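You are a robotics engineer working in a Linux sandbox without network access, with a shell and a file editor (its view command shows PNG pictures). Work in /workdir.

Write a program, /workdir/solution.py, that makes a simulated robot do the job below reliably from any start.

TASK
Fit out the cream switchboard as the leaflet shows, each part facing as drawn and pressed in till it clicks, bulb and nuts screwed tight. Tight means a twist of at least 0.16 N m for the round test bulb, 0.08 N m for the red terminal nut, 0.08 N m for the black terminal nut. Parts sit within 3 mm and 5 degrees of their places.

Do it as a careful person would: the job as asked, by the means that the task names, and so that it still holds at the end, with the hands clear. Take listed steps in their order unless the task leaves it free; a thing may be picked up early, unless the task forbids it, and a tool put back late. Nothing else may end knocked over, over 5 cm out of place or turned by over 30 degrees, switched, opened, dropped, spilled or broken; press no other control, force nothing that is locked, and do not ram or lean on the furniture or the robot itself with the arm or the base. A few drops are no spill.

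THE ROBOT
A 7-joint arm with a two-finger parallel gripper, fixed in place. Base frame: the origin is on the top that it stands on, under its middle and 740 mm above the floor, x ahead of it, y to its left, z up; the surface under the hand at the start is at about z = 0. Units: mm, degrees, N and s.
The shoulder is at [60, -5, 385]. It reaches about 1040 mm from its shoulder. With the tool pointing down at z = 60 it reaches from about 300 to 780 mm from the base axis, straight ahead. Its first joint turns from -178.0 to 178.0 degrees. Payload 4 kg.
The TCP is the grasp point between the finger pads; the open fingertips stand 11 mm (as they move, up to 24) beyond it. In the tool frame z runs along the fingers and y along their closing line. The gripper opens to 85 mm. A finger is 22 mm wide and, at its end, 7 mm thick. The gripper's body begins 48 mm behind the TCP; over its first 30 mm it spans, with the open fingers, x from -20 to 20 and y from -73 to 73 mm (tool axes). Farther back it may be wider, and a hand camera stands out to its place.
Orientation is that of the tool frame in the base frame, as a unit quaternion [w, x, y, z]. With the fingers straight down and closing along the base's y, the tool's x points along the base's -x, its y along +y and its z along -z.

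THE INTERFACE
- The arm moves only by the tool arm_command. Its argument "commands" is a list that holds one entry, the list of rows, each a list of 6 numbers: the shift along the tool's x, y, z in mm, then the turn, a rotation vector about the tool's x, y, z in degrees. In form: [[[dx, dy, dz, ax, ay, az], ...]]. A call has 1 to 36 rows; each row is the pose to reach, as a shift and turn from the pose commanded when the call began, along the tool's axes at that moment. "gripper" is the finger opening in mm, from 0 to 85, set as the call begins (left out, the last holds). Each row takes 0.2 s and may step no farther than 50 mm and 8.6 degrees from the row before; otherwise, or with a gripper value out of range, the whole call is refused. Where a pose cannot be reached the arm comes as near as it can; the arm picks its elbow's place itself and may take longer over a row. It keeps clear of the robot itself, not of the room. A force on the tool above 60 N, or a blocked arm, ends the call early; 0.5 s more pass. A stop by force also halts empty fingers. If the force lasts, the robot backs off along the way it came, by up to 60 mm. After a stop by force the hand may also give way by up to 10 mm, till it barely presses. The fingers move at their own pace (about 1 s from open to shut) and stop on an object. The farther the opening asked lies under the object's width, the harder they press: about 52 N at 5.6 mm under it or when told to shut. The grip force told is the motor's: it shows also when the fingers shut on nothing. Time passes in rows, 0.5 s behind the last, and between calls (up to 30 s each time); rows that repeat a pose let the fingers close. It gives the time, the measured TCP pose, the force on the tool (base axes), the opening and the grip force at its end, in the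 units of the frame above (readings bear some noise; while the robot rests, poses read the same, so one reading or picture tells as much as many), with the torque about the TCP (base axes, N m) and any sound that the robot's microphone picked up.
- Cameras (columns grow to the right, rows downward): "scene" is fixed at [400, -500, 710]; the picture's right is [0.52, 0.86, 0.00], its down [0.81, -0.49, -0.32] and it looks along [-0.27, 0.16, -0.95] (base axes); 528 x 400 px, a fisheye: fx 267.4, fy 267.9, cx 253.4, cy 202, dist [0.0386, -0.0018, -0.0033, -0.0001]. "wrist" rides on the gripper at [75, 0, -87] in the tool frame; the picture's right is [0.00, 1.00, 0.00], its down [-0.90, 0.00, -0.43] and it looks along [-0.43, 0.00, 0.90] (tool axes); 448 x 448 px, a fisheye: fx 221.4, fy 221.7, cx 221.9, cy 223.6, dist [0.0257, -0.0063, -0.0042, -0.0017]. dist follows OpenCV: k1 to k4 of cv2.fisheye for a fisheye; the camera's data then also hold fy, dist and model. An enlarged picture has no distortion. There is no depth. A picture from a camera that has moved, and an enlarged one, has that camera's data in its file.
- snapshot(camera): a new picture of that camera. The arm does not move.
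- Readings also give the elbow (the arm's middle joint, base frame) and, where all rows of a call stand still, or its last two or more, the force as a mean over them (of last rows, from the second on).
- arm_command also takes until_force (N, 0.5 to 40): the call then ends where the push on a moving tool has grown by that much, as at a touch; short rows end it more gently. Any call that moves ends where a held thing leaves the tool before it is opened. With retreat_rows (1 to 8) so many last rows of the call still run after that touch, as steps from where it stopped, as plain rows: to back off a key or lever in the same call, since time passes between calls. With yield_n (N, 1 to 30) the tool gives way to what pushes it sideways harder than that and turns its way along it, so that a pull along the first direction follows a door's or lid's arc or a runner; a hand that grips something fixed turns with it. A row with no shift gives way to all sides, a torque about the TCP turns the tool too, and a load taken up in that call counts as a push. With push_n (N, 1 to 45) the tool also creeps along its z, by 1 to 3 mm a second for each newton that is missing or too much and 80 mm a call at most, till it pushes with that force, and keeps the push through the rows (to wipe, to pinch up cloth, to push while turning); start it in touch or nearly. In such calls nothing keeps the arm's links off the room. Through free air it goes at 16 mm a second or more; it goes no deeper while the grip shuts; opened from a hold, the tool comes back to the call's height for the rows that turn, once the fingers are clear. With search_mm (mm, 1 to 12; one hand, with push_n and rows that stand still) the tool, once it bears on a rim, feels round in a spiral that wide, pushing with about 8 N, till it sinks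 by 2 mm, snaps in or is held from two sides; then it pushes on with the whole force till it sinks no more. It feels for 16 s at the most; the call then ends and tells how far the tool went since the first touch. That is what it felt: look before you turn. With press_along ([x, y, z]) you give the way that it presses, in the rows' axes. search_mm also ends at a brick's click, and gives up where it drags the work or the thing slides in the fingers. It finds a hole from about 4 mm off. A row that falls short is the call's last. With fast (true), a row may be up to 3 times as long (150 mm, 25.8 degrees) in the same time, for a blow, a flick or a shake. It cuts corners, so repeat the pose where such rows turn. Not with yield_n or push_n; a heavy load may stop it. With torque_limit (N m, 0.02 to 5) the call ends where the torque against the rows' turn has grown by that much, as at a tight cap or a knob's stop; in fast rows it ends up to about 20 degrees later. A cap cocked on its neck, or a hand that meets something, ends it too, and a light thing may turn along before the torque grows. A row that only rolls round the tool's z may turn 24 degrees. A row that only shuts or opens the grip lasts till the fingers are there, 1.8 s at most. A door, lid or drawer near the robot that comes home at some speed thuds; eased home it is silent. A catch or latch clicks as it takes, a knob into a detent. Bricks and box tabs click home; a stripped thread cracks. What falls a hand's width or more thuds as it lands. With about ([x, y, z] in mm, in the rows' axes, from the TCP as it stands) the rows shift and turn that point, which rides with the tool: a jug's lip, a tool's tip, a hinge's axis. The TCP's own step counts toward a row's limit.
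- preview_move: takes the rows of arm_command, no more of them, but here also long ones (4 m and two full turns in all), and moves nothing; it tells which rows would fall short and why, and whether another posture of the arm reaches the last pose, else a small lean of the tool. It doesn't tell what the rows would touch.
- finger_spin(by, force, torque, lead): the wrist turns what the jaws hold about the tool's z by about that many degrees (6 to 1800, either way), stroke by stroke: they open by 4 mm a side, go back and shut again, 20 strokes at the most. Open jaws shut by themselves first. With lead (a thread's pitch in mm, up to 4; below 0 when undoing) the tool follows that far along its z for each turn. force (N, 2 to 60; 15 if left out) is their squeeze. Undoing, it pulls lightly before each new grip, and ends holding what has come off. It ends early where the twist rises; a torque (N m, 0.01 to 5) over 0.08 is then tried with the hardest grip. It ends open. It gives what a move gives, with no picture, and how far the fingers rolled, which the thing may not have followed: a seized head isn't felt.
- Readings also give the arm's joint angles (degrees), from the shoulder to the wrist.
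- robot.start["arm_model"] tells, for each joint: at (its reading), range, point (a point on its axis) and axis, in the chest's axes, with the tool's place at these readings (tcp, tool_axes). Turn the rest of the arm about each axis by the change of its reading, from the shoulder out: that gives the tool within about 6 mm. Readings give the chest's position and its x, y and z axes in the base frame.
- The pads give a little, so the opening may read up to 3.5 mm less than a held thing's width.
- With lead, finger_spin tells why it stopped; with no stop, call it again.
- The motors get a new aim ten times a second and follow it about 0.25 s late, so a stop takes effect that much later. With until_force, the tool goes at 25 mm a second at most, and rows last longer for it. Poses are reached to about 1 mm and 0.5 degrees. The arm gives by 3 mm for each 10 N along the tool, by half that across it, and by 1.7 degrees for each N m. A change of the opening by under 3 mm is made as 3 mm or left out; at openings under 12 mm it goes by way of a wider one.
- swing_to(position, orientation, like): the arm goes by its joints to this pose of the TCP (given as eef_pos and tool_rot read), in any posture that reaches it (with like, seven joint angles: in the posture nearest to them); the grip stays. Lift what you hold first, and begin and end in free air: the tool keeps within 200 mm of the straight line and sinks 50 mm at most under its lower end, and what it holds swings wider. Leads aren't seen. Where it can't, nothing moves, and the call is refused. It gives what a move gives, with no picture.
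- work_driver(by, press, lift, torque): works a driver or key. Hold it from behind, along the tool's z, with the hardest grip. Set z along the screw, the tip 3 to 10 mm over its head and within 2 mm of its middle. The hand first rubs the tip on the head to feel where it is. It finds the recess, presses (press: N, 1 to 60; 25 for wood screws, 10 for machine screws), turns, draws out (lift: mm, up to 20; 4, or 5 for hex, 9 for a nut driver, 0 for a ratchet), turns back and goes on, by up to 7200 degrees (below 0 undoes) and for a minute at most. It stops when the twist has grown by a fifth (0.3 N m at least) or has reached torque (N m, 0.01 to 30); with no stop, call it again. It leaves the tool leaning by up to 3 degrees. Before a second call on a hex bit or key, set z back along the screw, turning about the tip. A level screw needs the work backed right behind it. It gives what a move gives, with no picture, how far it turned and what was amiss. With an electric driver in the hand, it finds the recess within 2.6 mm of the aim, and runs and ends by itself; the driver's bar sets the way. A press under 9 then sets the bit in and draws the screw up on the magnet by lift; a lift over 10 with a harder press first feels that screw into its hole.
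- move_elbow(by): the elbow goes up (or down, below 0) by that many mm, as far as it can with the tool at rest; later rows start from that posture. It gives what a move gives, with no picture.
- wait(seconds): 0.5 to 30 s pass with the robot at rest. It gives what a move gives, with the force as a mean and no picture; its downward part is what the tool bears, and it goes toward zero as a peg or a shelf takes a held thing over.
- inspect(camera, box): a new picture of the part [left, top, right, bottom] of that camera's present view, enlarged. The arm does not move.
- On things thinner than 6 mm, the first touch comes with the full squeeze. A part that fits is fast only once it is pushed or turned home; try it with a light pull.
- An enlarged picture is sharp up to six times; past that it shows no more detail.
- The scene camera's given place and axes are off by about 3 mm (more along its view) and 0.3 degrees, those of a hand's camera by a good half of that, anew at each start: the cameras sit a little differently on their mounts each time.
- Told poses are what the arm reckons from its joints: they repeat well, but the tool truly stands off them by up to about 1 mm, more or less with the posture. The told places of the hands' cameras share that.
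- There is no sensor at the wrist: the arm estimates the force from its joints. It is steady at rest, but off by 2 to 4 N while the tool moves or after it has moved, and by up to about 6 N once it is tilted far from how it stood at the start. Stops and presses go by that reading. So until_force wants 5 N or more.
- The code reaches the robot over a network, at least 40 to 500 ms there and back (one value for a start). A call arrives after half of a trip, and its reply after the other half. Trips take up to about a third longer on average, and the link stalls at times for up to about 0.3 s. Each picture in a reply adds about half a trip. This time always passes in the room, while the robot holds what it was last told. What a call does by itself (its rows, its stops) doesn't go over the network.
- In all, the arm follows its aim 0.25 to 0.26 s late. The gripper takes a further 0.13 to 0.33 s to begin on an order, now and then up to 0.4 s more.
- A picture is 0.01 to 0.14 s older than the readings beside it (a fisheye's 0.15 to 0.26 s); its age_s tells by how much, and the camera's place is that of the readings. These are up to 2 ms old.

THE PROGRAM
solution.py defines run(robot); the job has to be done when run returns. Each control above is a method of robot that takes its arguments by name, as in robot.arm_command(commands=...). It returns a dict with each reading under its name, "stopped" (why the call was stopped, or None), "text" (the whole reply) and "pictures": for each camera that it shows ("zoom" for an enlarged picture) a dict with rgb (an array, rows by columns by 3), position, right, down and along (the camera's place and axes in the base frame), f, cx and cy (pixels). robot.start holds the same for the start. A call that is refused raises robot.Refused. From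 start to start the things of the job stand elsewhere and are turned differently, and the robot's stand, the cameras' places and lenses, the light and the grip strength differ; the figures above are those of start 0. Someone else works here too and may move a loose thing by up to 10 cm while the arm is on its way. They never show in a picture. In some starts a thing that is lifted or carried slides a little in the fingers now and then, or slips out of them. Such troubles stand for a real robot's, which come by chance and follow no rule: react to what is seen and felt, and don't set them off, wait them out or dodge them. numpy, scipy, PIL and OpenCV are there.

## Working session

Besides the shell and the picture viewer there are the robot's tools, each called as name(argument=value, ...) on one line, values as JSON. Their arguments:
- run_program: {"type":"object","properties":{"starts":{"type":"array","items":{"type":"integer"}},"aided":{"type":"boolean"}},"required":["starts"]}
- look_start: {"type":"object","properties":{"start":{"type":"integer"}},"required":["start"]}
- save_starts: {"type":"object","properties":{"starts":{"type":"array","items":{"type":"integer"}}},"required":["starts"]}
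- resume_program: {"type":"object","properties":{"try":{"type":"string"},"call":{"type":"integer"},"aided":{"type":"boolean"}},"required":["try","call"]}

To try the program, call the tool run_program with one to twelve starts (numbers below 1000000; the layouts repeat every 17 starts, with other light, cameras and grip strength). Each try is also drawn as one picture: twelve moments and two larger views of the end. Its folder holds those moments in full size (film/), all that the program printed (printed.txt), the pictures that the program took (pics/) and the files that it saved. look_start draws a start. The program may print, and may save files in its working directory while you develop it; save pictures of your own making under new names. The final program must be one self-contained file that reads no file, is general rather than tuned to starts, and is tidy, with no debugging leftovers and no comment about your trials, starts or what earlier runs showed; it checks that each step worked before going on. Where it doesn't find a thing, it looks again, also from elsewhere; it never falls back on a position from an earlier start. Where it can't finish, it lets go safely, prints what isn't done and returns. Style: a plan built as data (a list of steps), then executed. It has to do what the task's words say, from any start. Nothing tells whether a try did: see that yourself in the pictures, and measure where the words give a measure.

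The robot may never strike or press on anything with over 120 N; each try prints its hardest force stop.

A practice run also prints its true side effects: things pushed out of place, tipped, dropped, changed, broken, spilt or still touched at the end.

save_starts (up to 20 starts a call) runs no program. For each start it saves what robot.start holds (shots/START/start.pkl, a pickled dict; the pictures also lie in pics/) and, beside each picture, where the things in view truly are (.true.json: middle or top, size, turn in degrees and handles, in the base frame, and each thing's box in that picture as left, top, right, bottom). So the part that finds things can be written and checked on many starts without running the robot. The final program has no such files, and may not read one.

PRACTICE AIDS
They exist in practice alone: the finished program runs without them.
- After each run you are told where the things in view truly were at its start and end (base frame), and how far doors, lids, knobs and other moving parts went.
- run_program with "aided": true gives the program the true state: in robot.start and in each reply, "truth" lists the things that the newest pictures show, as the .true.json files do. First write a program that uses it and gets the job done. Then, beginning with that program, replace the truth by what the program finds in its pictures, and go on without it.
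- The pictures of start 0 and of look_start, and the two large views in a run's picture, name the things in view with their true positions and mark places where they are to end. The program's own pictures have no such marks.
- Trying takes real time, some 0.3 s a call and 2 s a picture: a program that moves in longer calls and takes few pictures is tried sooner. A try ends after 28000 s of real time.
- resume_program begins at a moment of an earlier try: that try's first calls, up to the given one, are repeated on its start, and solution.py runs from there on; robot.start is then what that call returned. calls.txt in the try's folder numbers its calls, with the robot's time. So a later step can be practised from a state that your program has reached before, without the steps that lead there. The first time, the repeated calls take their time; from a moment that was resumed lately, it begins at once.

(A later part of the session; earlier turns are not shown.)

View /workdir/tmp/a.png

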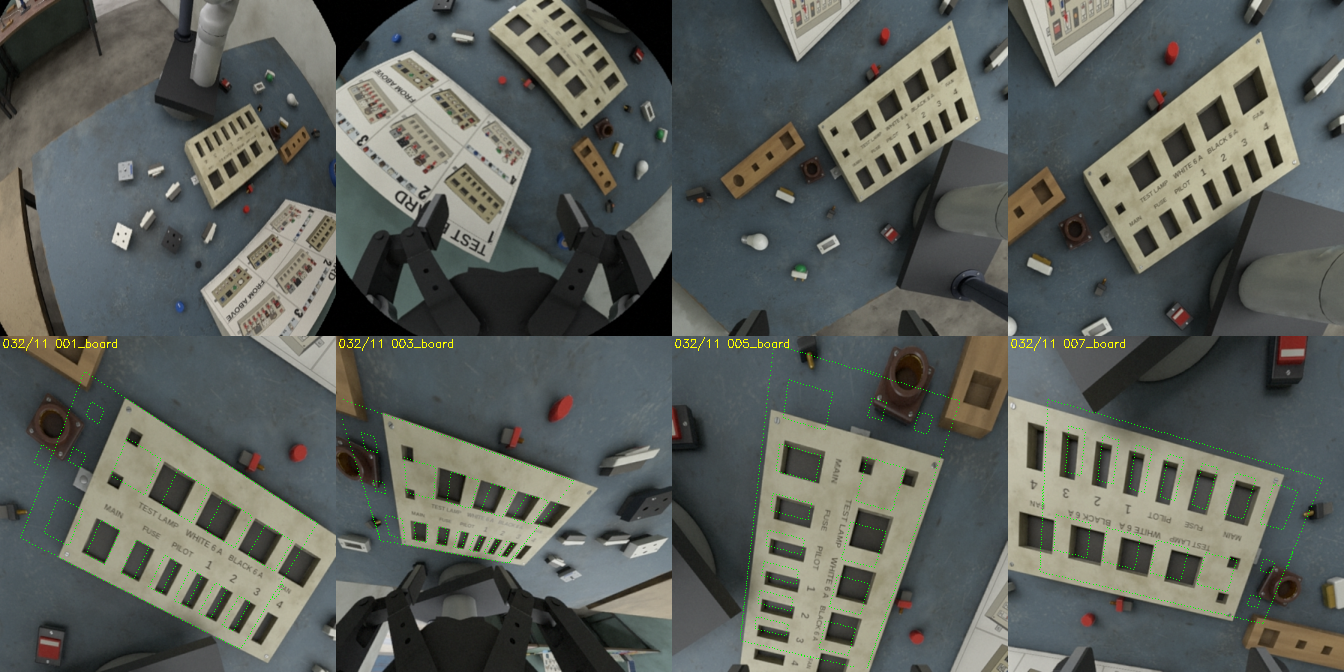

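```bash
cd /workdir && wc -l src/* && cat src/a_geom.py src/b_models.py
```

```text
  161 src/a_geom.py
  252 src/b_models.py
  344 src/c_vision.py
  339 src/d_plan.py
  118 src/e_arm.py
  245 src/f_bench.py
  363 src/g_job.py
 1822 total
"""Fit out the cream switchboard as its leaflet shows.

The parts are known as sets of convex solids.  They are found and measured by fitting these models to enlarged
pictures of the hand camera; grasps and arm paths are planned against what was seen.  Units: mm, degrees, N, s.
Board frame and part frames: x to the right and y to the far side as on the leaflet, z up, origin in the seating face.
"""
import functools
import itertools
from dataclasses import dataclass, replace

import cv2
import numpy as np
from scipy.spatial import ConvexHull
from scipy.spatial.transform import Rotation

# ---------------------------------------------------------------------------------------------------------------------
# Poses, solids and cameras
# ---------------------------------------------------------------------------------------------------------------------

X, Y, Z = np.eye(3)


def unit(v):
    return v / np.maximum(np.linalg.norm(v, axis=-1, keepdims=True), 1e-12)


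def shift(x=0.0, y=0.0, z=0.0):
    pose = np.eye(4)
    pose[:3, 3] = x, y, z
    return pose


def turn(axis, degrees=1.0):
    pose = np.eye(4)
    pose[:3, :3] = Rotation.from_rotvec(np.asarray(axis, float) * degrees, degrees=True).as_matrix()
    return pose


def frame(x, y, z, origin):
    pose = np.eye(4)
    pose[:3] = np.column_stack([x, y, z, origin])
    return pose


def inverse(pose):
    back = np.swapaxes(pose, -1, -2).copy()
    back[..., 3, :3] = 0
    back[..., :3, 3] = -np.einsum("...ji,...j->...i", pose[..., :3, :3], pose[..., :3, 3])
    return back


def apply(pose, points):
    """The points under one pose or under a stack of poses."""
    points = np.asarray(points, float)
    origin = pose[..., :3, 3]
    return points @ np.swapaxes(pose[..., :3, :3], -1, -2) + (origin[..., None, :] if points.ndim > 1 else origin)


def rotvec(pose):
    return Rotation.from_matrix(pose[:3, :3]).as_rotvec(degrees=True)


def heading(pose):
    return np.degrees(np.arctan2(pose[1, 0], pose[0, 0]))


def angle(a, b):
    return np.degrees(np.arccos(np.clip(unit(a) @ unit(b), -1, 1)))


def moved(pose, twist, pivot):
    """The pose shifted by twist[:3] and turned by twist[3:] about the pivot."""
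    return shift(*(pivot + twist[:3])) @ turn(twist[3:]) @ shift(*-pivot) @ pose


class Solid:
    """The convex hull of some points, grown by a bevel radius."""

    def __init__(self, paint, points, bevel=0.0):
        self.paint, self.points, self.bevel = paint, np.asarray(points, float), bevel
        planes = ConvexHull(self.points).equations
        self.planes = planes[np.unique(planes.round(4), axis=0, return_index=True)[1]] - [0, 0, 0, bevel]
        self.low, self.high = self.points.min(0) - bevel, self.points.max(0) + bevel

    def placed(self, pose):
        return Solid(self.paint, apply(pose, self.points), self.bevel)

    def entry(self, eye, rays):
        """For each ray from the eye: the multiple of it at which it enters (inf if never)."""
        entry = np.full(len(rays), np.inf)
        middle = (self.low + self.high) / 2 - eye
        near = middle @ middle - (unit(rays) @ middle) ** 2 < np.sum((self.high - self.low) ** 2) / 4
        slope = rays[near] @ self.planes[:, :3].T
        reach = -(self.planes[:, :3] @ eye + self.planes[:, 3]) / np.where(np.abs(slope) < 1e-12, 1e-12, slope)
        enter = np.where(slope < 0, reach, 0).max(1)
        leave = np.where(slope >= 0, reach, np.inf).min(1)
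        entry[near] = np.where(enter < leave, enter, np.inf)
        return entry


def block(paint, width, length, z0, z1, bevel=0.0, at=(0, 0)):
    half = np.array([width, length, z1 - z0]) / 2 - bevel
    corners = np.array(list(itertools.product((-1, 1), repeat=3))) * half
    return Solid(paint, corners + [*at, (z0 + z1) / 2], bevel)


def lathe(paint, profile, at=(0, 0), sides=24):
    """A round solid from (diameter, height) pairs."""
    around = np.linspace(0, 2 * np.pi, sides, endpoint=False)
    grow = 1 / (1 + np.cos(np.pi / sides))
    return Solid(paint, [[at[0] + grow * d * np.cos(a), at[1] + grow * d * np.sin(a), z] for d, z in profile for a in around])


def rod(paint, diameter, z0, z1, at=(0, 0)):
    return lathe(paint, [(diameter, z0), (diameter, z1)], at)


def cast(solids, eye, rays, skipped=-1):
    """For each ray: where it first meets a solid but its skipped one (as a multiple of it), and which (-1 for none)."""
    entries = np.array([solid.entry(eye, rays) for solid in solids] + [np.full(len(rays), np.inf)])
    entries[skipped, np.arange(len(rays))] = np.inf
    first = entries.min(0)
    return first, np.where(np.isfinite(first), entries.argmin(0), -1)


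class View:
    """An enlarged picture: a pinhole camera whose pose has the axes right, down and along."""

    def __init__(self, picture, pose):
        self.pose, self.f, self.centre = pose, picture["f"], np.array([picture["cx"], picture["cy"]])
        self.rgb = np.asarray(picture["rgb"], np.float32)
        self.smooth = cv2.GaussianBlur(self.rgb, (0, 0), 0.8)
        self.size = np.array(self.rgb.shape[1::-1])

    @property
    def eye(self):
        return self.pose[:3, 3]

    def project(self, points):
        local = (points - self.eye) @ self.pose[:3, :3]
        return self.centre + self.f * local[..., :2] / np.maximum(local[..., 2:], 1e-3)

    def rays(self, pixels):
        flat = (pixels - self.centre) / self.f
        return np.concatenate([flat, np.ones_like(flat[..., :1])], -1) @ self.pose[:3, :3].T

    def shows(self, pixels, margin=2):
        return np.all((pixels >= margin) & (pixels <= self.size - 1 - margin), -1)

    def scale(self, point):
        """Pixels per mm at the point."""
        return self.f / max((point - self.eye) @ self.pose[:3, 2], 1.0)


def sample(image, pixels):
    """Bilinear values of the image at an array of (column, row) pairs."""
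    flat = pixels.reshape(-1, 2).astype(np.float32)
    padded = np.zeros((-(-max(len(flat), 1) // 1024) * 1024, 2), np.float32)
    padded[:len(flat)] = flat
    values = cv2.remap(image, padded.reshape(-1, 1024, 2), None, cv2.INTER_LINEAR, borderMode=cv2.BORDER_REPLICATE)
    return values.reshape((-1,) + image.shape[2:])[:len(flat)].reshape(pixels.shape[:-1] + image.shape[2:])


# ---------------------------------------------------------------------------------------------------------------------
# The things of the job
# ---------------------------------------------------------------------------------------------------------------------

def peg(paint, width, length, depth=14.0):
    """The chamfered body under a part's plate."""
    levels = ((0, 0), (0, 2 - depth), (1.3, -depth))
    return Solid(paint, [[sx * (width / 2 - inset), sy * (length / 2 - inset), z]
                         for inset, z in levels for sx in (-1, 1) for sy in (-1, 1)])


def screws(z, places):
    return [lathe("steel", [(4.4, z), (2.5, z + 0.6)], at, 12) for at in places]


def cap(diameter, middle, top, lowest=0.0):
    """The profile of an ellipsoid from the latitude `lowest` up."""
    latitudes = np.radians(np.linspace(lowest, 84, 8))
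    return list(zip(diameter * np.cos(latitudes), middle + (top - middle) * np.sin(latitudes)))


def rocker(paint, width, length, mark, mark_width):
    tilted = shift(z=15.6) @ turn(X, 7)
    return [block(paint, width, length, -7, 0, 1.2).placed(tilted),
            block(mark, mark_width, 6, 0, 0.1, at=(0, 8.4)).placed(tilted)]


def module(paint, width):
    """Plate, body and screws of a part of the front row."""
    return [block(paint, width, 54, 0, 11, 2), peg("grey", width - 6, 44), *screws(11, [(0, -21.8), (0, 21.8)])]


def socket(paint):
    holes = [rod("hole", d, 16, 16.05, at) for d, at in zip((7.8, 5.8, 5.8), PINS)]
    return [block(paint, 50, 50, 0, 16), peg("grey", 42, 42), *holes, *screws(16, [(-19, 12), (19, 12)])]


def terminal(paint):
    return [block(paint, 20, 20, 0, 10, 2), peg("grey", 14, 14), rod("brass", 5.4, 10, 22)]


def nut(paint):
    return [lathe(paint, [(18.3, 3.9), (18.3, 18.3)], sides=12).placed(turn(Z, 15)), rod(paint, 16.5, 18.3, 19.6),
            rod("brass", 14.8, 0, 3.9), rod("hole", 5, -0.05, 0)]


@dataclass
class Grip:
    """Two opposite faces for the pads: `axes` has the closing line as y; `patch` samples the faces, as (x, z)."""
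    axes: np.ndarray
    width: float
    patch: np.ndarray
    cost: float = 0.0


def lattice(low, high, pitch):
    lines = [np.linspace(a, b, int(np.ceil((b - a) / pitch)) + 1) for a, b in zip(low, high)]
    return np.stack(np.meshgrid(*lines, indexing="ij"), -1).reshape(-1, len(lines))


def flat_grips(plate):
    width, length, height = plate.high - plate.low
    inset = plate.bevel
    return [Grip(turn(Z, spin), across, lattice((inset - along / 2, inset), (along / 2 - inset, height - inset), 1.0))
            for spin, across, along in ((0, length, width), (90, width, length))]


def round_grips(diameter, z0, z1, spins=(0,)):
    return [Grip(turn(Z, spin), diameter, lattice((-1, z0), (1, z1), 1.0)) for spin in spins]


def end_grip(low, high):
    """From top to bottom; it serves to take a part that lies on its side out of a tight corner."""
    return Grip(shift(z=(low + high) / 2) @ turn(X, 90), high - low, lattice((-3, -3), (3, 3), 1.0), 2.5)


@dataclass(eq=False)
class Kind:
    """A sort of thing.

    It looks the same after a turn by 360 / `folds` degrees and meets the mouth of its seat `entry` mm above home.
    Fingertips `press_gap` apart bear on firm places of its top.  One with a `pitch` screws on, up to `torque`.
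    """
    name: str
    solids: list
    folds: int = 1
    grips: list = None
    entry: float = 14.0
    press_gap: float = 0.0
    pitch: float = 0.0
    torque: float = 0.0
    lean: float = 0.0
    rests: list = None

    def __post_init__(self):
        self.spins = np.array([turn(Z, 360 * k / self.folds) for k in range(self.folds)])
        self.corners = np.concatenate([(solid.points + solid.bevel * way) for solid in self.solids
                                       for way in (np.vstack([np.eye(3), -np.eye(3)]) if solid.bevel else [0])])
        self.middle = (self.corners.min(0) + self.corners.max(0)) / 2
        self.radius = np.linalg.norm(self.corners - self.middle, axis=1).max()
        ends = [] if self.lean else [end_grip(self.corners[:, 2].min(), self.corners[:, 2].max())]
        self.grips = (self.grips or flat_grips(self.solids[0])) + ends
        ups = []
        for way in [Z, -Z] + [apply(turn(np.cross(side, Z), self.lean), side) for side in (X, -X, Y, -Y)]:
            if all(np.abs(apply(self.spins, way) - up).max(1).min() > 0.01 for up in ups):
                ups.append(way)
        self.rests = self.rests or [self.resting(up) for up in ups]

    def resting(self, up):
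        """Its pose on a level top, with the direction `up` upward and its middle over the origin."""
        side = unit(np.cross(up, Z)) if abs(up[2]) < 0.999 else X
        rest = inverse(frame(side, np.cross(up, side), up, self.middle))
        return shift(z=-apply(rest, self.corners)[:, 2].min()) @ rest


PINS = ((0, 12.5), (-9.5, -9.5), (9.5, -9.5))
ROUND = 12

REGULATOR = Kind("fan regulator", [block("silver", 50, 50, 0, 12, 2), peg("grey", 42, 42), rod("steel", 6, 12, 23),
                                   block("blue", 26, 5, 12, 12.1, at=(0, -20))], press_gap=24)
BLACK_SOCKET = Kind("black socket", socket("black"), press_gap=30)
WHITE_SOCKET = Kind("white socket", socket("white"), press_gap=30)
HOLDER = Kind("bulb holder", [block("brown", 50, 50, 0, 9, 2), peg("grey", 42, 42), rod("hole", 29, 29.5, 29.55),
                              lathe("brown", [(38, 9), (38, 28.5), (36, 29.5)]),
                              *screws(9, itertools.product((-19, 19), repeat=2))], 4, press_gap=25)
BLACK_TERMINAL = Kind("black terminal", terminal("black"), 4, press_gap=9)
RED_TERMINAL = Kind("red terminal", terminal("red"), 4, press_gap=9)
PIANO = Kind("piano switch", module("white", 23) + rocker("white", 14.6, 28.3, "red", 11), press_gap=35)
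PILOT = Kind("pilot lamp", module("black", 23) + [lathe("orange", [(14, 11)] + cap(14, 12.5, 19))], 2, press_gap=24)
FUSE_BASE = Kind("fuse base", [block("white", 30, 58, 0, 14), peg("white", 24, 44), block("shade", 15.2, 37.2, 14, 14.05),
                               *screws(14, [(0, -24.4), (0, 24.4)])], 2, press_gap=38)
MAIN = Kind("main switch", module("black", 36) + rocker("red", 28, 30.5, "white", 24), press_gap=37)
NIGHT_LAMP = Kind("night lamp", [block("white", 40, 44, 0, 18, 4), lathe("green", [(31.5, 18)] + cap(32.3, 22.8, 36)),
                                 block("black", 18, 3.2, 18, 18.5, at=(0, -18.4)),
                                 *[lathe("brass", [(d, 0), (d, -13), (d - 2, -14)], at, 12) for d, at in zip((7, 4.6, 4.6), PINS)]])
BULB = Kind("test bulb", [lathe("white", [(26.2, 3.6)] + cap(45.2, 30.5, 53.2, -24)), rod("white", 26.2, 0, 3.6),
                          lathe("steel", [(26, 0), (26, -15.4), (17.2, -18.8)])],
            ROUND, round_grips(45, 28.5, 32.5), entry=16.5, pitch=3.6, torque=0.35, lean=12)
BLACK_NUT = Kind("black nut", nut("black"), ROUND, round_grips(18, 5, 17.5), entry=12, pitch=1.0, torque=0.2)
RED_NUT = Kind("red nut", nut("red"), ROUND, round_grips(18, 5, 17.5), entry=12, pitch=1.0, torque=0.2)
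KNOB = Kind("regulator knob", [lathe("blue", [(23.6, 0), (24.8, 15.3), (21.7, 17.7)]), rod("hole", 6.5, -0.05, 0),
                               block("white", 1.8, 9, 17.7, 17.8, at=(0, 6))],
            grips=round_grips(23.8, 1, 15.5, range(0, 180, 36)), entry=11)
CARRIER = Kind("fuse carrier", [block("white", 20, 46, 0, 17, 3), peg("brass", 14, 36, 10), block("blue", 10, 22, 17, 17.1)],
               2, entry=10, press_gap=16)


@dataclass(eq=False)
class Step:
    """One part of the leaflet: where its seat is on the board, and the size of its cut-out if it goes into one."""
    kind: Kind
    x: float
    y: float
    z: float = 0.0
    cutout: tuple = None


# The leaflet's pictures 2, 3 and 4 in turn.  The tall bulb of picture 4 comes last, so that the hand can turn the nuts.
PLAN = [
    [Step(REGULATOR, 122, 40, cutout=(43.2, 43.2)),
     Step(BLACK_SOCKET, 58, 40, cutout=(43.2, 43.2)),
     Step(WHITE_SOCKET, -6, 40, cutout=(43.2, 43.2)),
     Step(HOLDER, -72, 40, cutout=(43.2, 43.2)),
     Step(BLACK_TERMINAL, -135, 16, cutout=(15.2, 15.2)),
     Step(RED_TERMINAL, -135, 66, cutout=(15.2, 15.2))],
    [Step(PIANO, 127, -54, cutout=(18.2, 45.2)),
     Step(PIANO, 89, -54, cutout=(18.2, 45.2)),
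     Step(PIANO, 51, -54, cutout=(18.2, 45.2)),
     Step(PIANO, 13, -54, cutout=(18.2, 45.2)),
     Step(PILOT, -27, -54, cutout=(18.2, 45.2)),
     Step(FUSE_BASE, -71, -54, cutout=(25.2, 45.2)),
     Step(MAIN, -122, -54, cutout=(31.2, 45.2))],
    [Step(KNOB, 122, 40, 12),
     Step(CARRIER, -71, -54, 14),
     Step(NIGHT_LAMP, -6, 40, 16),
     Step(BLACK_NUT, -135, 16, 10),
     Step(RED_NUT, -135, 66, 10)],
    [Step(BULB, -72, 40, 31.8)],
]
STEPS = [step for stage in PLAN for step in stage]
KINDS = list(dict.fromkeys(step.kind for step in STEPS))

BOARD_TOP = 45.0
RACK_TOP = 22.5
BULB_POCKET = shift(-75, 0, RACK_TOP + 4.7)
BOARD = Kind("switchboard", [block("cream", 320, 190, 0, BOARD_TOP), block("steel", 366, 22, 0, 5),
                             *[block("hole", *step.cutout, BOARD_TOP, BOARD_TOP + 0.05, at=(step.x, step.y))
                               for step in STEPS if step.cutout]], rests=[np.eye(4)])
RACK = Kind("rack", [block("wood", 220, 55, 0, RACK_TOP), rod("hole", 27.5, RACK_TOP, RACK_TOP + 0.05, (-75, 0)),
                     *[block("hole", width, length, RACK_TOP, RACK_TOP + 0.05, at=(x, 0))
                       for x, width, length in ((-20, 15.2, 15.2), (25, 15.2, 15.2), (80, 27.2, 28))]], rests=[np.eye(4)])
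LEAFLET = Kind("leaflet", [block("white", 420, 302, -2, 0, at=(0, 151)).placed(turn(X, 60.3))], rests=[np.eye(4)])
LEAFLET_STAND = [Solid("stand", [[x, y, z] for x in (-212, 212) for y, z in ((-8, 0), (-8, 10), (146, 268), (158, 268), (200, 0))])]
ROBOT = [block("robot", 206, 350, 72, 101, at=(18, 45)), rod("robot", 218, 0, 73), rod("robot", 104, 0, 430, (60, 0)),
         rod("robot", 90, 72, 125, (-52, 170)), rod("robot", 46, 72, 900, (-52, 170)), rod("robot", 116, 680, 900, (-15, 155))]
TABLE = [block("table", 4000, 4000, -100, 0)]
WALLS = [block("wall", 4000, 400, -100, 2000, at=(0, 660)), *[block("wall", 400, 4000, -100, 2000, at=(x, 0)) for x in (-940, 1000)]]


@dataclass(eq=False)
class Thing:
    """Solids at a pose; `doubt` is by how much it may stand out beyond them, `merit` how surely it was recognised."""
    solids: list
    pose: np.ndarray
    doubt: float = 0.0
    kind: Kind = None
    merit: float = 0.0

    @property
    def middle(self):
        return np.mean(self.bounds(), 0)

    @property
    def corners(self):
        return apply(self.pose, self.kind.corners)

    def bulk(self):
        return [solid for solid in self.solids if (solid.high - solid.low).min() > 1]

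    def bounds(self):
        low, high = np.min([s.low for s in self.solids], 0), np.max([s.high for s in self.solids], 0)
        middle, half = apply(self.pose, (low + high) / 2), np.abs(self.pose[:3, :3]) @ (high - low) / 2 + self.doubt
        return middle - half, middle + half


def finger_tip(gap):
    """How far the fingertips stand beyond the TCP."""
    return np.sqrt(57.5 ** 2 - (gap / 2 - 5.7) ** 2) - 33


def prism(half_width, outline):
    return Solid("hand", [[x, y, z] for x in (-half_width, half_width) for y, z in outline])


def finger_solids(gap):
    """Pad, claw, inner link and outer links of both fingers, in the tool frame."""
    y, z = gap / 2, finger_tip(gap)
    knee = apply(turn(Z, 0.54 * (85 - gap) - 6.8), 31.7 * X)[:2] + (30.6, -83.5)
    finger = [prism(11, [(y, z), (y + 7, z), (y + 7, z - 38), (y, z - 38)]),
              prism(7.5, [(y + 7, z - 6), (y + 11.5, z - 6), (y + 13.8, z - 12), (y + 14.5, z - 42), (y + 7, z - 42)]),
              prism(14.5, [(y + 1, z - 38), (y + 13, z - 38), (y + 30, z - 45), (y + 31, z - 55), (y + 1, z - 50)]),
              prism(19, [(y + 1, z - 59), (y + 13, z - 55), (20, -82), (7, -80)]),
              prism(14.5, [(y + 20, z - 50), (y + 31, z - 48), knee + (7, 1), knee + (2, -7), (30, -90)])]
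    return finger + [solid.placed(turn(Z, 180)) for solid in finger]


PALM = [prism(12, [(-21, -47), (21, -47), (-42, -82), (42, -82), (-42, -101), (42, -101)]),
        rod("hand", 78, -215, -100), rod("hand", 100, -355, -215), block("hand", 28, 40, -121, -83, at=(-44, 0))]
CAMERA_MOUNT = [block("hand", 27, 27, -26, 1).placed(shift(75, 0, -87) @ turn(Y, -25.5)),
                block("hand", 40, 12, -127, -103, at=(55, 0)), block("hand", 55, 92, -174, -134, at=(62, 0))]
```

```bash
cd /workdir && cat src/c_vision.py
```

```text
# ---------------------------------------------------------------------------------------------------------------------
# Seeing
# ---------------------------------------------------------------------------------------------------------------------

# Paints against the table's: log brightness and its spread, log(red / green), log(blue / yellow), spread of these.
PAINTS = {
    "table": (-0.12, 0.3, 0.0, 0.0, 0.025), "cream": (0.58, 0.3, 0.15, -0.3, 0.04), "wood": (0.28, 0.35, 0.32, -0.57, 0.06),
    "white": (0.7, 0.25, 0.12, -0.17, 0.04), "silver": (0.53, 0.2, 0.09, -0.1, 0.03), "shade": (0.3, 0.3, 0.12, -0.16, 0.04),
    "grey": (-0.1, 0.3, 0.13, -0.17, 0.035), "black": (-0.4, 0.42, 0.1, -0.1, 0.035), "hole": (-1.4, 0.6, 0.16, -0.24, 0.12),
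    "steel": (0.25, 0.5, 0.09, -0.12, 0.06), "brown": (-0.45, 0.4, 0.33, -0.33, 0.06), "brass": (-0.1, 0.55, 0.36, -0.95, 0.09),
    "red": (-0.15, 0.4, 0.95, -0.58, 0.08), "orange": (-0.1, 0.4, 0.68, -1.2, 0.09), "blue": (0.03, 0.3, -0.27, 0.58, 0.07),
    "green": (-0.2, 0.4, -0.6, -0.3, 0.1),
}
CHANNEL = {paint: k for k, paint in enumerate(PAINTS)}
TINTS = np.array([[1 / 3, 1 / 3, 1 / 3], [1, -1, 0], [-0.5, -0.5, 1]])
EDGE_CONTRAST = 6.0
EDGE_WORTH = 6.0
ON_TOP = (10, 10, 0.01, 0.01, 0.01, 20)


def trace(things, eye, rays):
    """For each ray from the eye: the multiple of it at which it meets a thing (inf if never), and the paint there."""
    first, paints = np.full(len(rays), np.inf), np.full(len(rays), "", "U8")
    ways = unit(rays)
    for thing in things:
        low, high = thing.bounds()
        middle = (low + high) / 2 - eye
        near = np.flatnonzero(middle @ middle - (ways @ middle) ** 2 < np.sum((high - low) ** 2) / 4)
        if len(near):
            depth, which = cast(thing.solids, apply(inverse(thing.pose), eye), rays[near] @ thing.pose[:3, :3])
            nearer = depth < first[near]
            first[near[nearer]] = depth[nearer]
            paints[near[nearer]] = np.array([solid.paint for solid in thing.solids])[which[nearer]]
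    return first, paints


def outline(thing, view, others=(), spacing=5.0):
    """Points on the visible outlines of a thing's solids, with their pixels and the outward normals in the picture."""
    eye = apply(inverse(thing.pose), view.eye)
    points, outward, normals, owners = [], [], [], []
    for k, solid in enumerate(thing.solids):
        pixels = view.project(apply(thing.pose, solid.points))
        ring = cv2.convexHull(pixels.astype(np.float32), returnPoints=False)[:, 0]
        sides = pixels[np.roll(ring, -1)] - pixels[ring]
        lengths = np.minimum(np.linalg.norm(sides, axis=1), 3000) + 1e-6
        at = np.arange(spacing / 2, lengths.sum(), spacing)
        side = np.minimum(np.searchsorted(np.cumsum(lengths), at), len(ring) - 1)
        share = 1 - (np.cumsum(lengths)[side] - at) / lengths[side]
        a, b = solid.points[ring[side]], solid.points[np.roll(ring, -1)[side]]
        out = unit(np.cross(b - a, a - eye))
        out *= np.sign(np.sum(out * (a - solid.points.mean(0)), 1))[:, None]
        points.append(a + share[:, None] * (b - a) + solid.bevel * out)
        outward.append(out)
        normals.append(unit(sides[side][:, ::-1] * (1, -1)))
        owners.append(np.full(len(at), k))
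    keep = view.shows(view.project(apply(thing.pose, np.concatenate(points))), 6)
    points, outward, normals, owners = (np.concatenate(rows)[keep] for rows in (points, outward, normals, owners))
    depth, behind = cast(thing.solids, eye, points + 0.3 * outward - eye, owners)
    paints = np.array([solid.paint for solid in thing.solids] + [""])
    keep = ((depth - 1) * np.linalg.norm(points - eye, axis=1) > -1.0) & (paints[behind] != paints[owners])
    points = apply(thing.pose, points)
    for side in (-1.5, 1.5):
        beside = points + side * outward @ thing.pose[:3, :3].T - view.eye
        keep &= (trace(others, view.eye, beside)[0] - 1) * np.linalg.norm(beside, axis=1) > -3
    return points[keep], view.project(points[keep]), normals[keep]


def nearest_edges(view, pixels, normals, reach):
    """For each pixel: how far along its normal the likeliest edge lies (px), and how clear that edge is (0 to 1)."""
    steps = np.arange(-reach - 1.5, reach + 1.6, 0.5)
    along = normals[:, ::-1] * (1, -1)
    profile = np.mean([sample(view.smooth, (pixels + k * along)[:, None] + steps[:, None] * normals[:, None])
                       for k in (-2, 0, 2)], 0)
    slope, steps = np.linalg.norm(profile[:, 4:] - profile[:, :-4], axis=2), steps[2:-2]
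    before, middle, after = slope[:, :-2], slope[:, 1:-1], slope[:, 2:]
    clearness = np.where((middle >= before) & (middle > after), middle ** 2 / (middle ** 2 + EDGE_CONTRAST ** 2), 0)
    best = np.argmax(clearness * middle ** 0.5 * np.exp(-1.4 * (steps[1:-1] / reach) ** 2), 1)
    pick = np.arange(len(pixels)), best
    vertex = 0.25 * (before - after)[pick] / np.minimum((before - 2 * middle + after)[pick], -1e-6)
    return steps[1:-1][best] + np.clip(vertex, -0.5, 0.5), clearness[pick]


def edge_equations(thing, view, others, reach, pivot):
    """Weighted linear equations for a twist of the thing about the pivot, and one of the camera in its own axes."""
    points, pixels, normals = outline(thing, view, others)
    reach = np.clip(reach * view.scale(pivot), 2.5, 30)
    offsets, clearness = nearest_edges(view, pixels, normals, reach)
    local = apply(inverse(view.pose), points)
    pull = np.column_stack([normals, -np.sum(normals * local[:, :2], 1) / local[:, 2]]) * view.f / local[:, 2:]
    push = pull @ view.pose[:3, :3].T
    rows = np.hstack([push, np.radians(np.cross(points - pivot, push)), -pull, -np.radians(np.cross(local, pull))])
    return rows, offsets, clearness, np.full(len(rows), reach / 3)


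def solve(equations, doubts, prior):
    """The robust solution of stacked edge equations for unknowns that are expected at `prior`, give or take `doubts`."""
    rows, offsets, clearness, spread = (np.concatenate(parts) for parts in zip(*equations))
    answer = np.zeros(len(doubts))
    for narrowing in (2, 1.4, 1, 0.7, 0.7, 0.7):
        weights = clearness / (1 + ((offsets - rows @ answer) / (narrowing * spread)) ** 2) ** 2 / (3 * spread) ** 2
        answer = np.linalg.solve(rows.T * weights @ rows + np.diag(doubts ** -2.0), rows.T @ (weights * offsets) + prior / doubts ** 2)
    return answer


def refine(thing, sights, doubts, axes=np.eye(4), reaches=(3, 1.5, 0.8)):
    """The thing moved so that its outlines lie on the edges in the sights (views, each with what may hide it).

    `doubts` are those of its shift and turn along the given axes; `reaches` are how far (mm) edges are sought.
    """
    pivot = thing.middle
    basis = np.kron(np.eye(2), axes[:3, :3])
    start, twist = thing.pose, np.zeros(6)
    for reach in reaches:
        equations = [edge_equations(thing, view, others, reach, pivot + basis[:3, :3] @ twist[:3]) for view, others in sights]
        twist += solve([(rows[:, :6] @ basis, *rest) for rows, *rest in equations], np.asarray(doubts, float), -twist)
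        thing = replace(thing, pose=moved(start, basis @ twist, pivot))
    return thing


def likeness(colours, paint):
    """The log likelihood of colours for a paint; sheen and shade move a colour mostly toward grey or away from it."""
    light, light_spread, *tint, spread = PAINTS[paint]
    strength = np.array(tint) - PAINTS["black"][2:4]
    long_spread = spread + 0.25 * np.linalg.norm(strength) * (paint != "table")
    way = unit(strength + 1e-6)
    lighter, off = (colours[..., 0] - light) / light_spread, colours[..., 1:] - tint
    square = (np.maximum(lighter, -lighter / 2) ** 2
              + (off @ way / long_spread) ** 2 + (off @ (-way[1], way[0]) / spread) ** 2)
    return -3.5 * np.log1p(square / 4) - 0.5 * np.log(light_spread * long_spread * spread)


class Patch:
    """A square of a plane as a view shows it: for each cell the odds of each paint against the bare top behind it.

    The cells of the things that are `expected` in it do not count for the colour of the table.
    """

    def __init__(self, view, others, plane, half, cell, expected=()):
        self.view, self.others, self.centre, self.cell = view, others, plane[:3, 3], cell
        steps = cell * np.arange(-round(half / cell), round(half / cell) + 1)
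        self.points = apply(plane, np.stack([*np.meshgrid(steps, steps, indexing="ij"), np.zeros((len(steps),) * 2)], -1))
        self.rays = self.points.reshape(-1, 3) - view.eye
        pixels = view.project(self.points)
        depth, behind = (layer.reshape(pixels.shape[:2]) for layer in trace(others, view.eye, self.rays))
        self.ground = view.eye + np.minimum(depth, 100)[..., None] * (self.points - view.eye)
        tops = {paint: (behind == paint) & (self.ground[..., 2] > height - 1) & (depth > 0.995)
                for paint, height in (("table", 0), ("cream", BOARD_TOP), ("wood", RACK_TOP))}
        self.open = view.shows(pixels) & np.any(list(tops.values()), 0)
        self.open = cv2.erode(self.open.astype(np.uint8), np.ones((int(2 / cell) * 2 + 1,) * 2)) > 0
        self.rgb = sample(cv2.GaussianBlur(view.rgb, (0, 0), max(0.4 * cell * view.scale(self.centre), 1.0)), pixels)
        colours = np.log(self.rgb + 6) @ TINTS.T
        own = sum(tops[paint][..., None] * np.array(PAINTS[paint])[[0, 2, 3]] for paint in ("cream", "wood"))
        clear = np.isinf(trace(expected, view.eye, self.rays)[0]).reshape(self.open.shape)
        colours -= self.table_colour(colours - own, self.open & clear)
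        likes = np.array([likeness(colours, paint) for paint in PAINTS])
        bare = sum(top * likes[CHANNEL[paint]] for paint, top in tops.items())
        self.odds = np.tanh((likes - np.maximum(bare, likes.max(0) - 4.5)) / 3) * self.open

    def table_colour(self, colours, usable):
        """The colour of the bluish table in each cell's light."""
        plain = usable & (colours[..., 2] - colours[..., 1] > 0.07)
        if plain.sum() < 20:
            return np.array([4.5, -0.11, 0.1])
        usual = np.median(colours[plain], 0)
        alike = usable * np.exp(-0.5 * np.sum(((colours - usual) / (0.5, 0.045, 0.06)) ** 2, -1))
        sums = cv2.GaussianBlur(np.dstack([alike[..., None] * (colours - usual), alike]), (0, 0), 20 / self.cell)
        return usual + sums[..., :3] / (sums[..., 3:] + 0.03) * (0.5, 1, 1)

    def layers(self):
        """What a cell is worth to a stencil: one layer for each paint, then one for each of four edge directions."""
        slopes = np.stack([cv2.Sobel(self.rgb, cv2.CV_32F, 1 - k, k) / 4 for k in (1, 0)], -1)
        edges = []
        for turned in np.radians([0, 45, 90, 135]):
            across, along = (np.sum((slopes @ (np.cos(a), np.sin(a))) ** 2, -1) for a in (turned, turned + np.pi / 2))
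            clear = across / (across + 2 * along + (1.5 * EDGE_CONTRAST) ** 2)
            edges.append((0.5 * clear + 0.5 * cv2.dilate(clear, np.ones((3, 3))) - 0.4) * self.open)
        return np.concatenate([self.odds * self.cell, np.array(edges) * EDGE_WORTH]).astype(np.float32)

    def slide(self, stencil, pose, reach):
        """On a level patch: the best score of the stencil within `reach` of the pose, and the shift that gives it."""
        points = apply(pose, stencil.points)
        rise = (points[:, 2:] - self.centre[2]) / (self.view.eye[2] - points[:, 2:])
        span = round(reach / self.cell)
        cells = np.round((points + (points - self.view.eye) * rise - self.centre)[:, :2] / self.cell).astype(int)
        layers = np.concatenate([stencil.paints, len(PAINTS) + np.round((stencil.normals + heading(pose)) / 45).astype(int) % 4])
        windows = np.lib.stride_tricks.sliding_window_view(self.layers, (2 * span + 1,) * 2, axis=(1, 2))
        scores = windows[(layers, *np.clip(cells + len(self.points) // 2 - span, 0, windows.shape[1] - 1).T)].sum(0)
        way = np.subtract(np.divmod(scores.argmax(), 2 * span + 1), span) * self.cell / (1 + rise.mean())
        return scores.max() * self.cell, shift(*way)


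class Stencil:
    """A thing as a view sees it along some rays: points with their paints, then outline points with their normals."""

    def __init__(self, thing, view, rays, spacing):
        depth, paints = trace([thing], view.eye, rays)
        hit = np.isfinite(depth)
        rim, pixels, normals = outline(thing, view, spacing=spacing * view.scale(thing.pose[:3, 3]))
        flat = view.rays(pixels + normals * 0.1)
        flat = flat / flat[:, 2:] - (rim - view.eye) / (rim - view.eye)[:, 2:]
        self.points = np.concatenate([view.eye + depth[hit, None] * rays[hit], rim])
        self.paints = np.array([CHANNEL[paint] for paint in paints[hit]], int)
        self.normals = np.degrees(np.arctan2(flat[:, 1], flat[:, 0]))


@functools.lru_cache(None)
def stencils(kind, cell):
    """The stencils of a kind's rests as seen from straight above."""
    above = View({"f": 4000.0, "cx": 300.0, "cy": 300.0, "rgb": np.zeros((601, 601, 3))}, shift(z=4000) @ turn(X, 180))
    steps = cell * (np.ceil(kind.radius / cell) + 0.5)
    rays = np.insert(lattice((-steps, -steps), (steps, steps), cell + 1e-6), 2, 0, axis=1) - above.eye
    return [Stencil(Thing(kind.solids, rest), above, rays, cell) for rest in kind.rests]


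def search(patch, kinds, reach, count):
    """The likeliest things of these kinds that rest on a level patch within `reach` of its middle."""
    found = []
    for kind in kinds:
        for rest, stencil in zip(kind.rests, stencils(kind, patch.cell)):
            period = 360 / (kind.folds if abs(rest[2, 2]) > 0.999 else 1)
            yaws = np.linspace(0, period, int(period / min(np.degrees(2.5 * patch.cell / kind.radius), 15)), endpoint=False)
            poses = [shift(*patch.centre) @ turn(Z, yaw) for yaw in yaws]
            scores, shifts = zip(*[patch.slide(stencil, pose, min(reach, 0.75 * kind.radius + 3)) for pose in poses])
            peaks = np.flatnonzero((scores >= np.roll(scores, 1)) & (scores >= np.roll(scores, -1)))
            found += [(scores[k], Thing(kind.solids, shifts[k] @ poses[k] @ rest, kind=kind))
                      for k in sorted(peaks, key=lambda k: -scores[k])[:4]]
    ranked = [thing for _, thing in sorted(found, key=lambda pair: -pair[0])]
    roomy = (thing for thing in ranked if clearance(balls(thing.corners, 0), patch.others) > -3 * patch.cell)
    return list(itertools.islice(roomy, count)) or ranked[:count]


def edge_support(thing, view, others):
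    """The length of the thing's visible outlines (mm), and the share of it on which the picture has an edge."""
    scale = view.scale(thing.pose[:3, 3])
    _, pixels, normals = outline(thing, view, others, 3.0)
    slack = max(0.6 * scale, 1.2)
    offsets, clearness = nearest_edges(view, pixels, normals, 2 * slack)
    return 3.0 * len(pixels) / scale, np.sum(clearness / (1 + (offsets / slack) ** 4)) / max(len(pixels), 1)


@dataclass
class Match:
    """How well a thing explains a patch, in all and on average by its paints and its edges.

    `shown` is the share of it that is in sight, `spill` the share of its surroundings that is not bare.
    """
    thing: Thing
    total: float
    paint: float
    edges: float
    shown: float
    spill: float

    @property
    def good(self):
        return self.shown > 0.45 and self.edges > 0.5 and self.spill < 0.3 and self.thing.merit > 0.8


def judge(patch, thing):
    depth, paints = trace([thing], patch.view.eye, patch.rays)
    hit = np.flatnonzero(np.isfinite(depth) & patch.open.ravel())
    odds = patch.odds.reshape(len(PAINTS), -1)[[CHANNEL[paint] for paint in paints[hit]], hit]
    length, support = edge_support(thing, patch.view, patch.others)
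    total = odds.sum() * patch.cell ** 2 + EDGE_WORTH * length * (support - 0.45)
    paint = odds.sum() / max(len(hit), 1)
    distance = cv2.distanceTransform(np.isinf(depth).reshape(patch.open.shape).astype(np.uint8), cv2.DIST_L2, 3) * patch.cell
    ring = patch.open & (distance > 2.5) & (distance < 6 + patch.cell)
    spill = np.sum(patch.odds.max(0)[ring] > 0.7) / max(ring.sum(), 1)
    shown = len(hit) / max(np.isfinite(depth).sum(), 1)
    return Match(replace(thing, merit=paint + support - spill), total, paint, support, shown, spill)


def best_match(patch, things):
    """The thing that explains a level patch best, once each is slid into place and laid on the edges."""
    matches = []
    for thing in things:
        way = patch.slide(Stencil(thing, patch.view, patch.rays, patch.cell), np.eye(4), 6 * patch.cell)[1]
        thing = replace(thing, pose=way @ thing.pose)
        matches.append(judge(patch, refine(thing, [(patch.view, patch.others)], ON_TOP, reaches=patch.cell * np.array([2, 1.3, 0.8]))))
    return max(matches, key=lambda match: match.total * (1 if match.good else 0.5))


def recognise(view, others, spot, kinds):
    """The part that best explains what rests near the spot."""
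    rough = search(Patch(view, others, shift(*spot), 76, 2.0), kinds, 26, 12)
    patch = Patch(view, others, shift(*spot), 70, 1.0)
    first = best_match(patch, rough).thing
    patch = Patch(view, others, shift(*first.middle[:2], spot[2]), first.kind.radius + 24, 1.0, [first])
    return best_match(patch, [first] + search(patch, [first.kind], 8, 10))


def look_alikes(part):
    """The part as it is thought to lie, and turned about its own axis in the ways that are easily taken for that."""
    kind = part.kind
    upright = abs(part.pose[2, 2]) > 0.9
    count = (24 if kind is KNOB else 4) if upright else 2
    return [replace(part, pose=part.pose @ turn(Z, yaw)) for yaw in np.arange(0, 360 / kind.folds, 360 / count)]


def confirm(part, view, others, doubts):
    """The best match for a part that is expected within some mm of its pose."""
    toward = unit(view.eye - part.middle)
    side = unit(np.cross(toward, view.pose[:3, 1]))
    plane = frame(side, np.cross(toward, side), toward, part.middle + part.kind.radius * toward)
    patch = Patch(view, others, plane, part.kind.radius + 12, 0.6, [part])

    def best_of(things, reaches):
        return max((judge(patch, refine(thing, [(view, others)], doubts, reaches=reaches)) for thing in things),
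                   key=lambda match: match.total)

    nudged = [replace(part, pose=shift(*way) @ part.pose) for way in lattice((-4, -4), (4, 4), 4)]
    return best_of(look_alikes(best_of(nudged, (4, 2, 1, 0.6)).thing), (2, 1, 0.6))


def measure_in_hand(part, tool, view, others):
    """The held part laid on its edges, and the share of them found.

    It can only have slid along the pads, and it is taken to have done so only if that explains the picture clearly better.
    """
    def fit(x, z, tilt, doubt):
        start = replace(part, pose=moved(part.pose, np.kron(np.eye(2), tool[:3, :3]) @ (x, 0, z, 0, tilt, 0), part.middle))
        doubts = (doubt, 1.5, doubt, 1, 2 * doubt, 1)
        fitted = refine(start, [(view, others)], doubts, tool, (3.5, 2, 1, 0.6) if doubt > 1 else (2, 1.5, 1, 0.6))
        slid = np.linalg.norm(fitted.corners - part.corners, axis=1).mean()
        support = edge_support(fitted, view, others)[1]
        return support - 0.03 * min(slid, 3) - 0.003 * slid, support, fitted

    found = [fit(0, 0, 0, 0.3), fit(0, 0, 0, 4)]
    if max(entry[0] for entry in found) < 0.8:
        found += [fit(*slide, 4) for slide in itertools.product((0, -5, 5), (0, -5, 5), (0, -10, 10))]
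    return max(found, key=lambda entry: entry[0])[:0:-1]


def measure_in_seat(part, view, others):
    """How far a part stands above the pose at which it is home, and the share of its edges found there."""
    found = []
    for rise in np.arange(0, part.kind.entry, 3.0):
        start = replace(part, pose=shift(z=rise) @ part.pose)
        fitted = refine(start, [(view, others)], (0.4, 0.4, 3, 1, 1, 1), reaches=(1.5, 1, 0.6))
        found.append((edge_support(fitted, view, others)[1], (fitted.pose - part.pose)[2, 3]))
    return max(found)[::-1]
```

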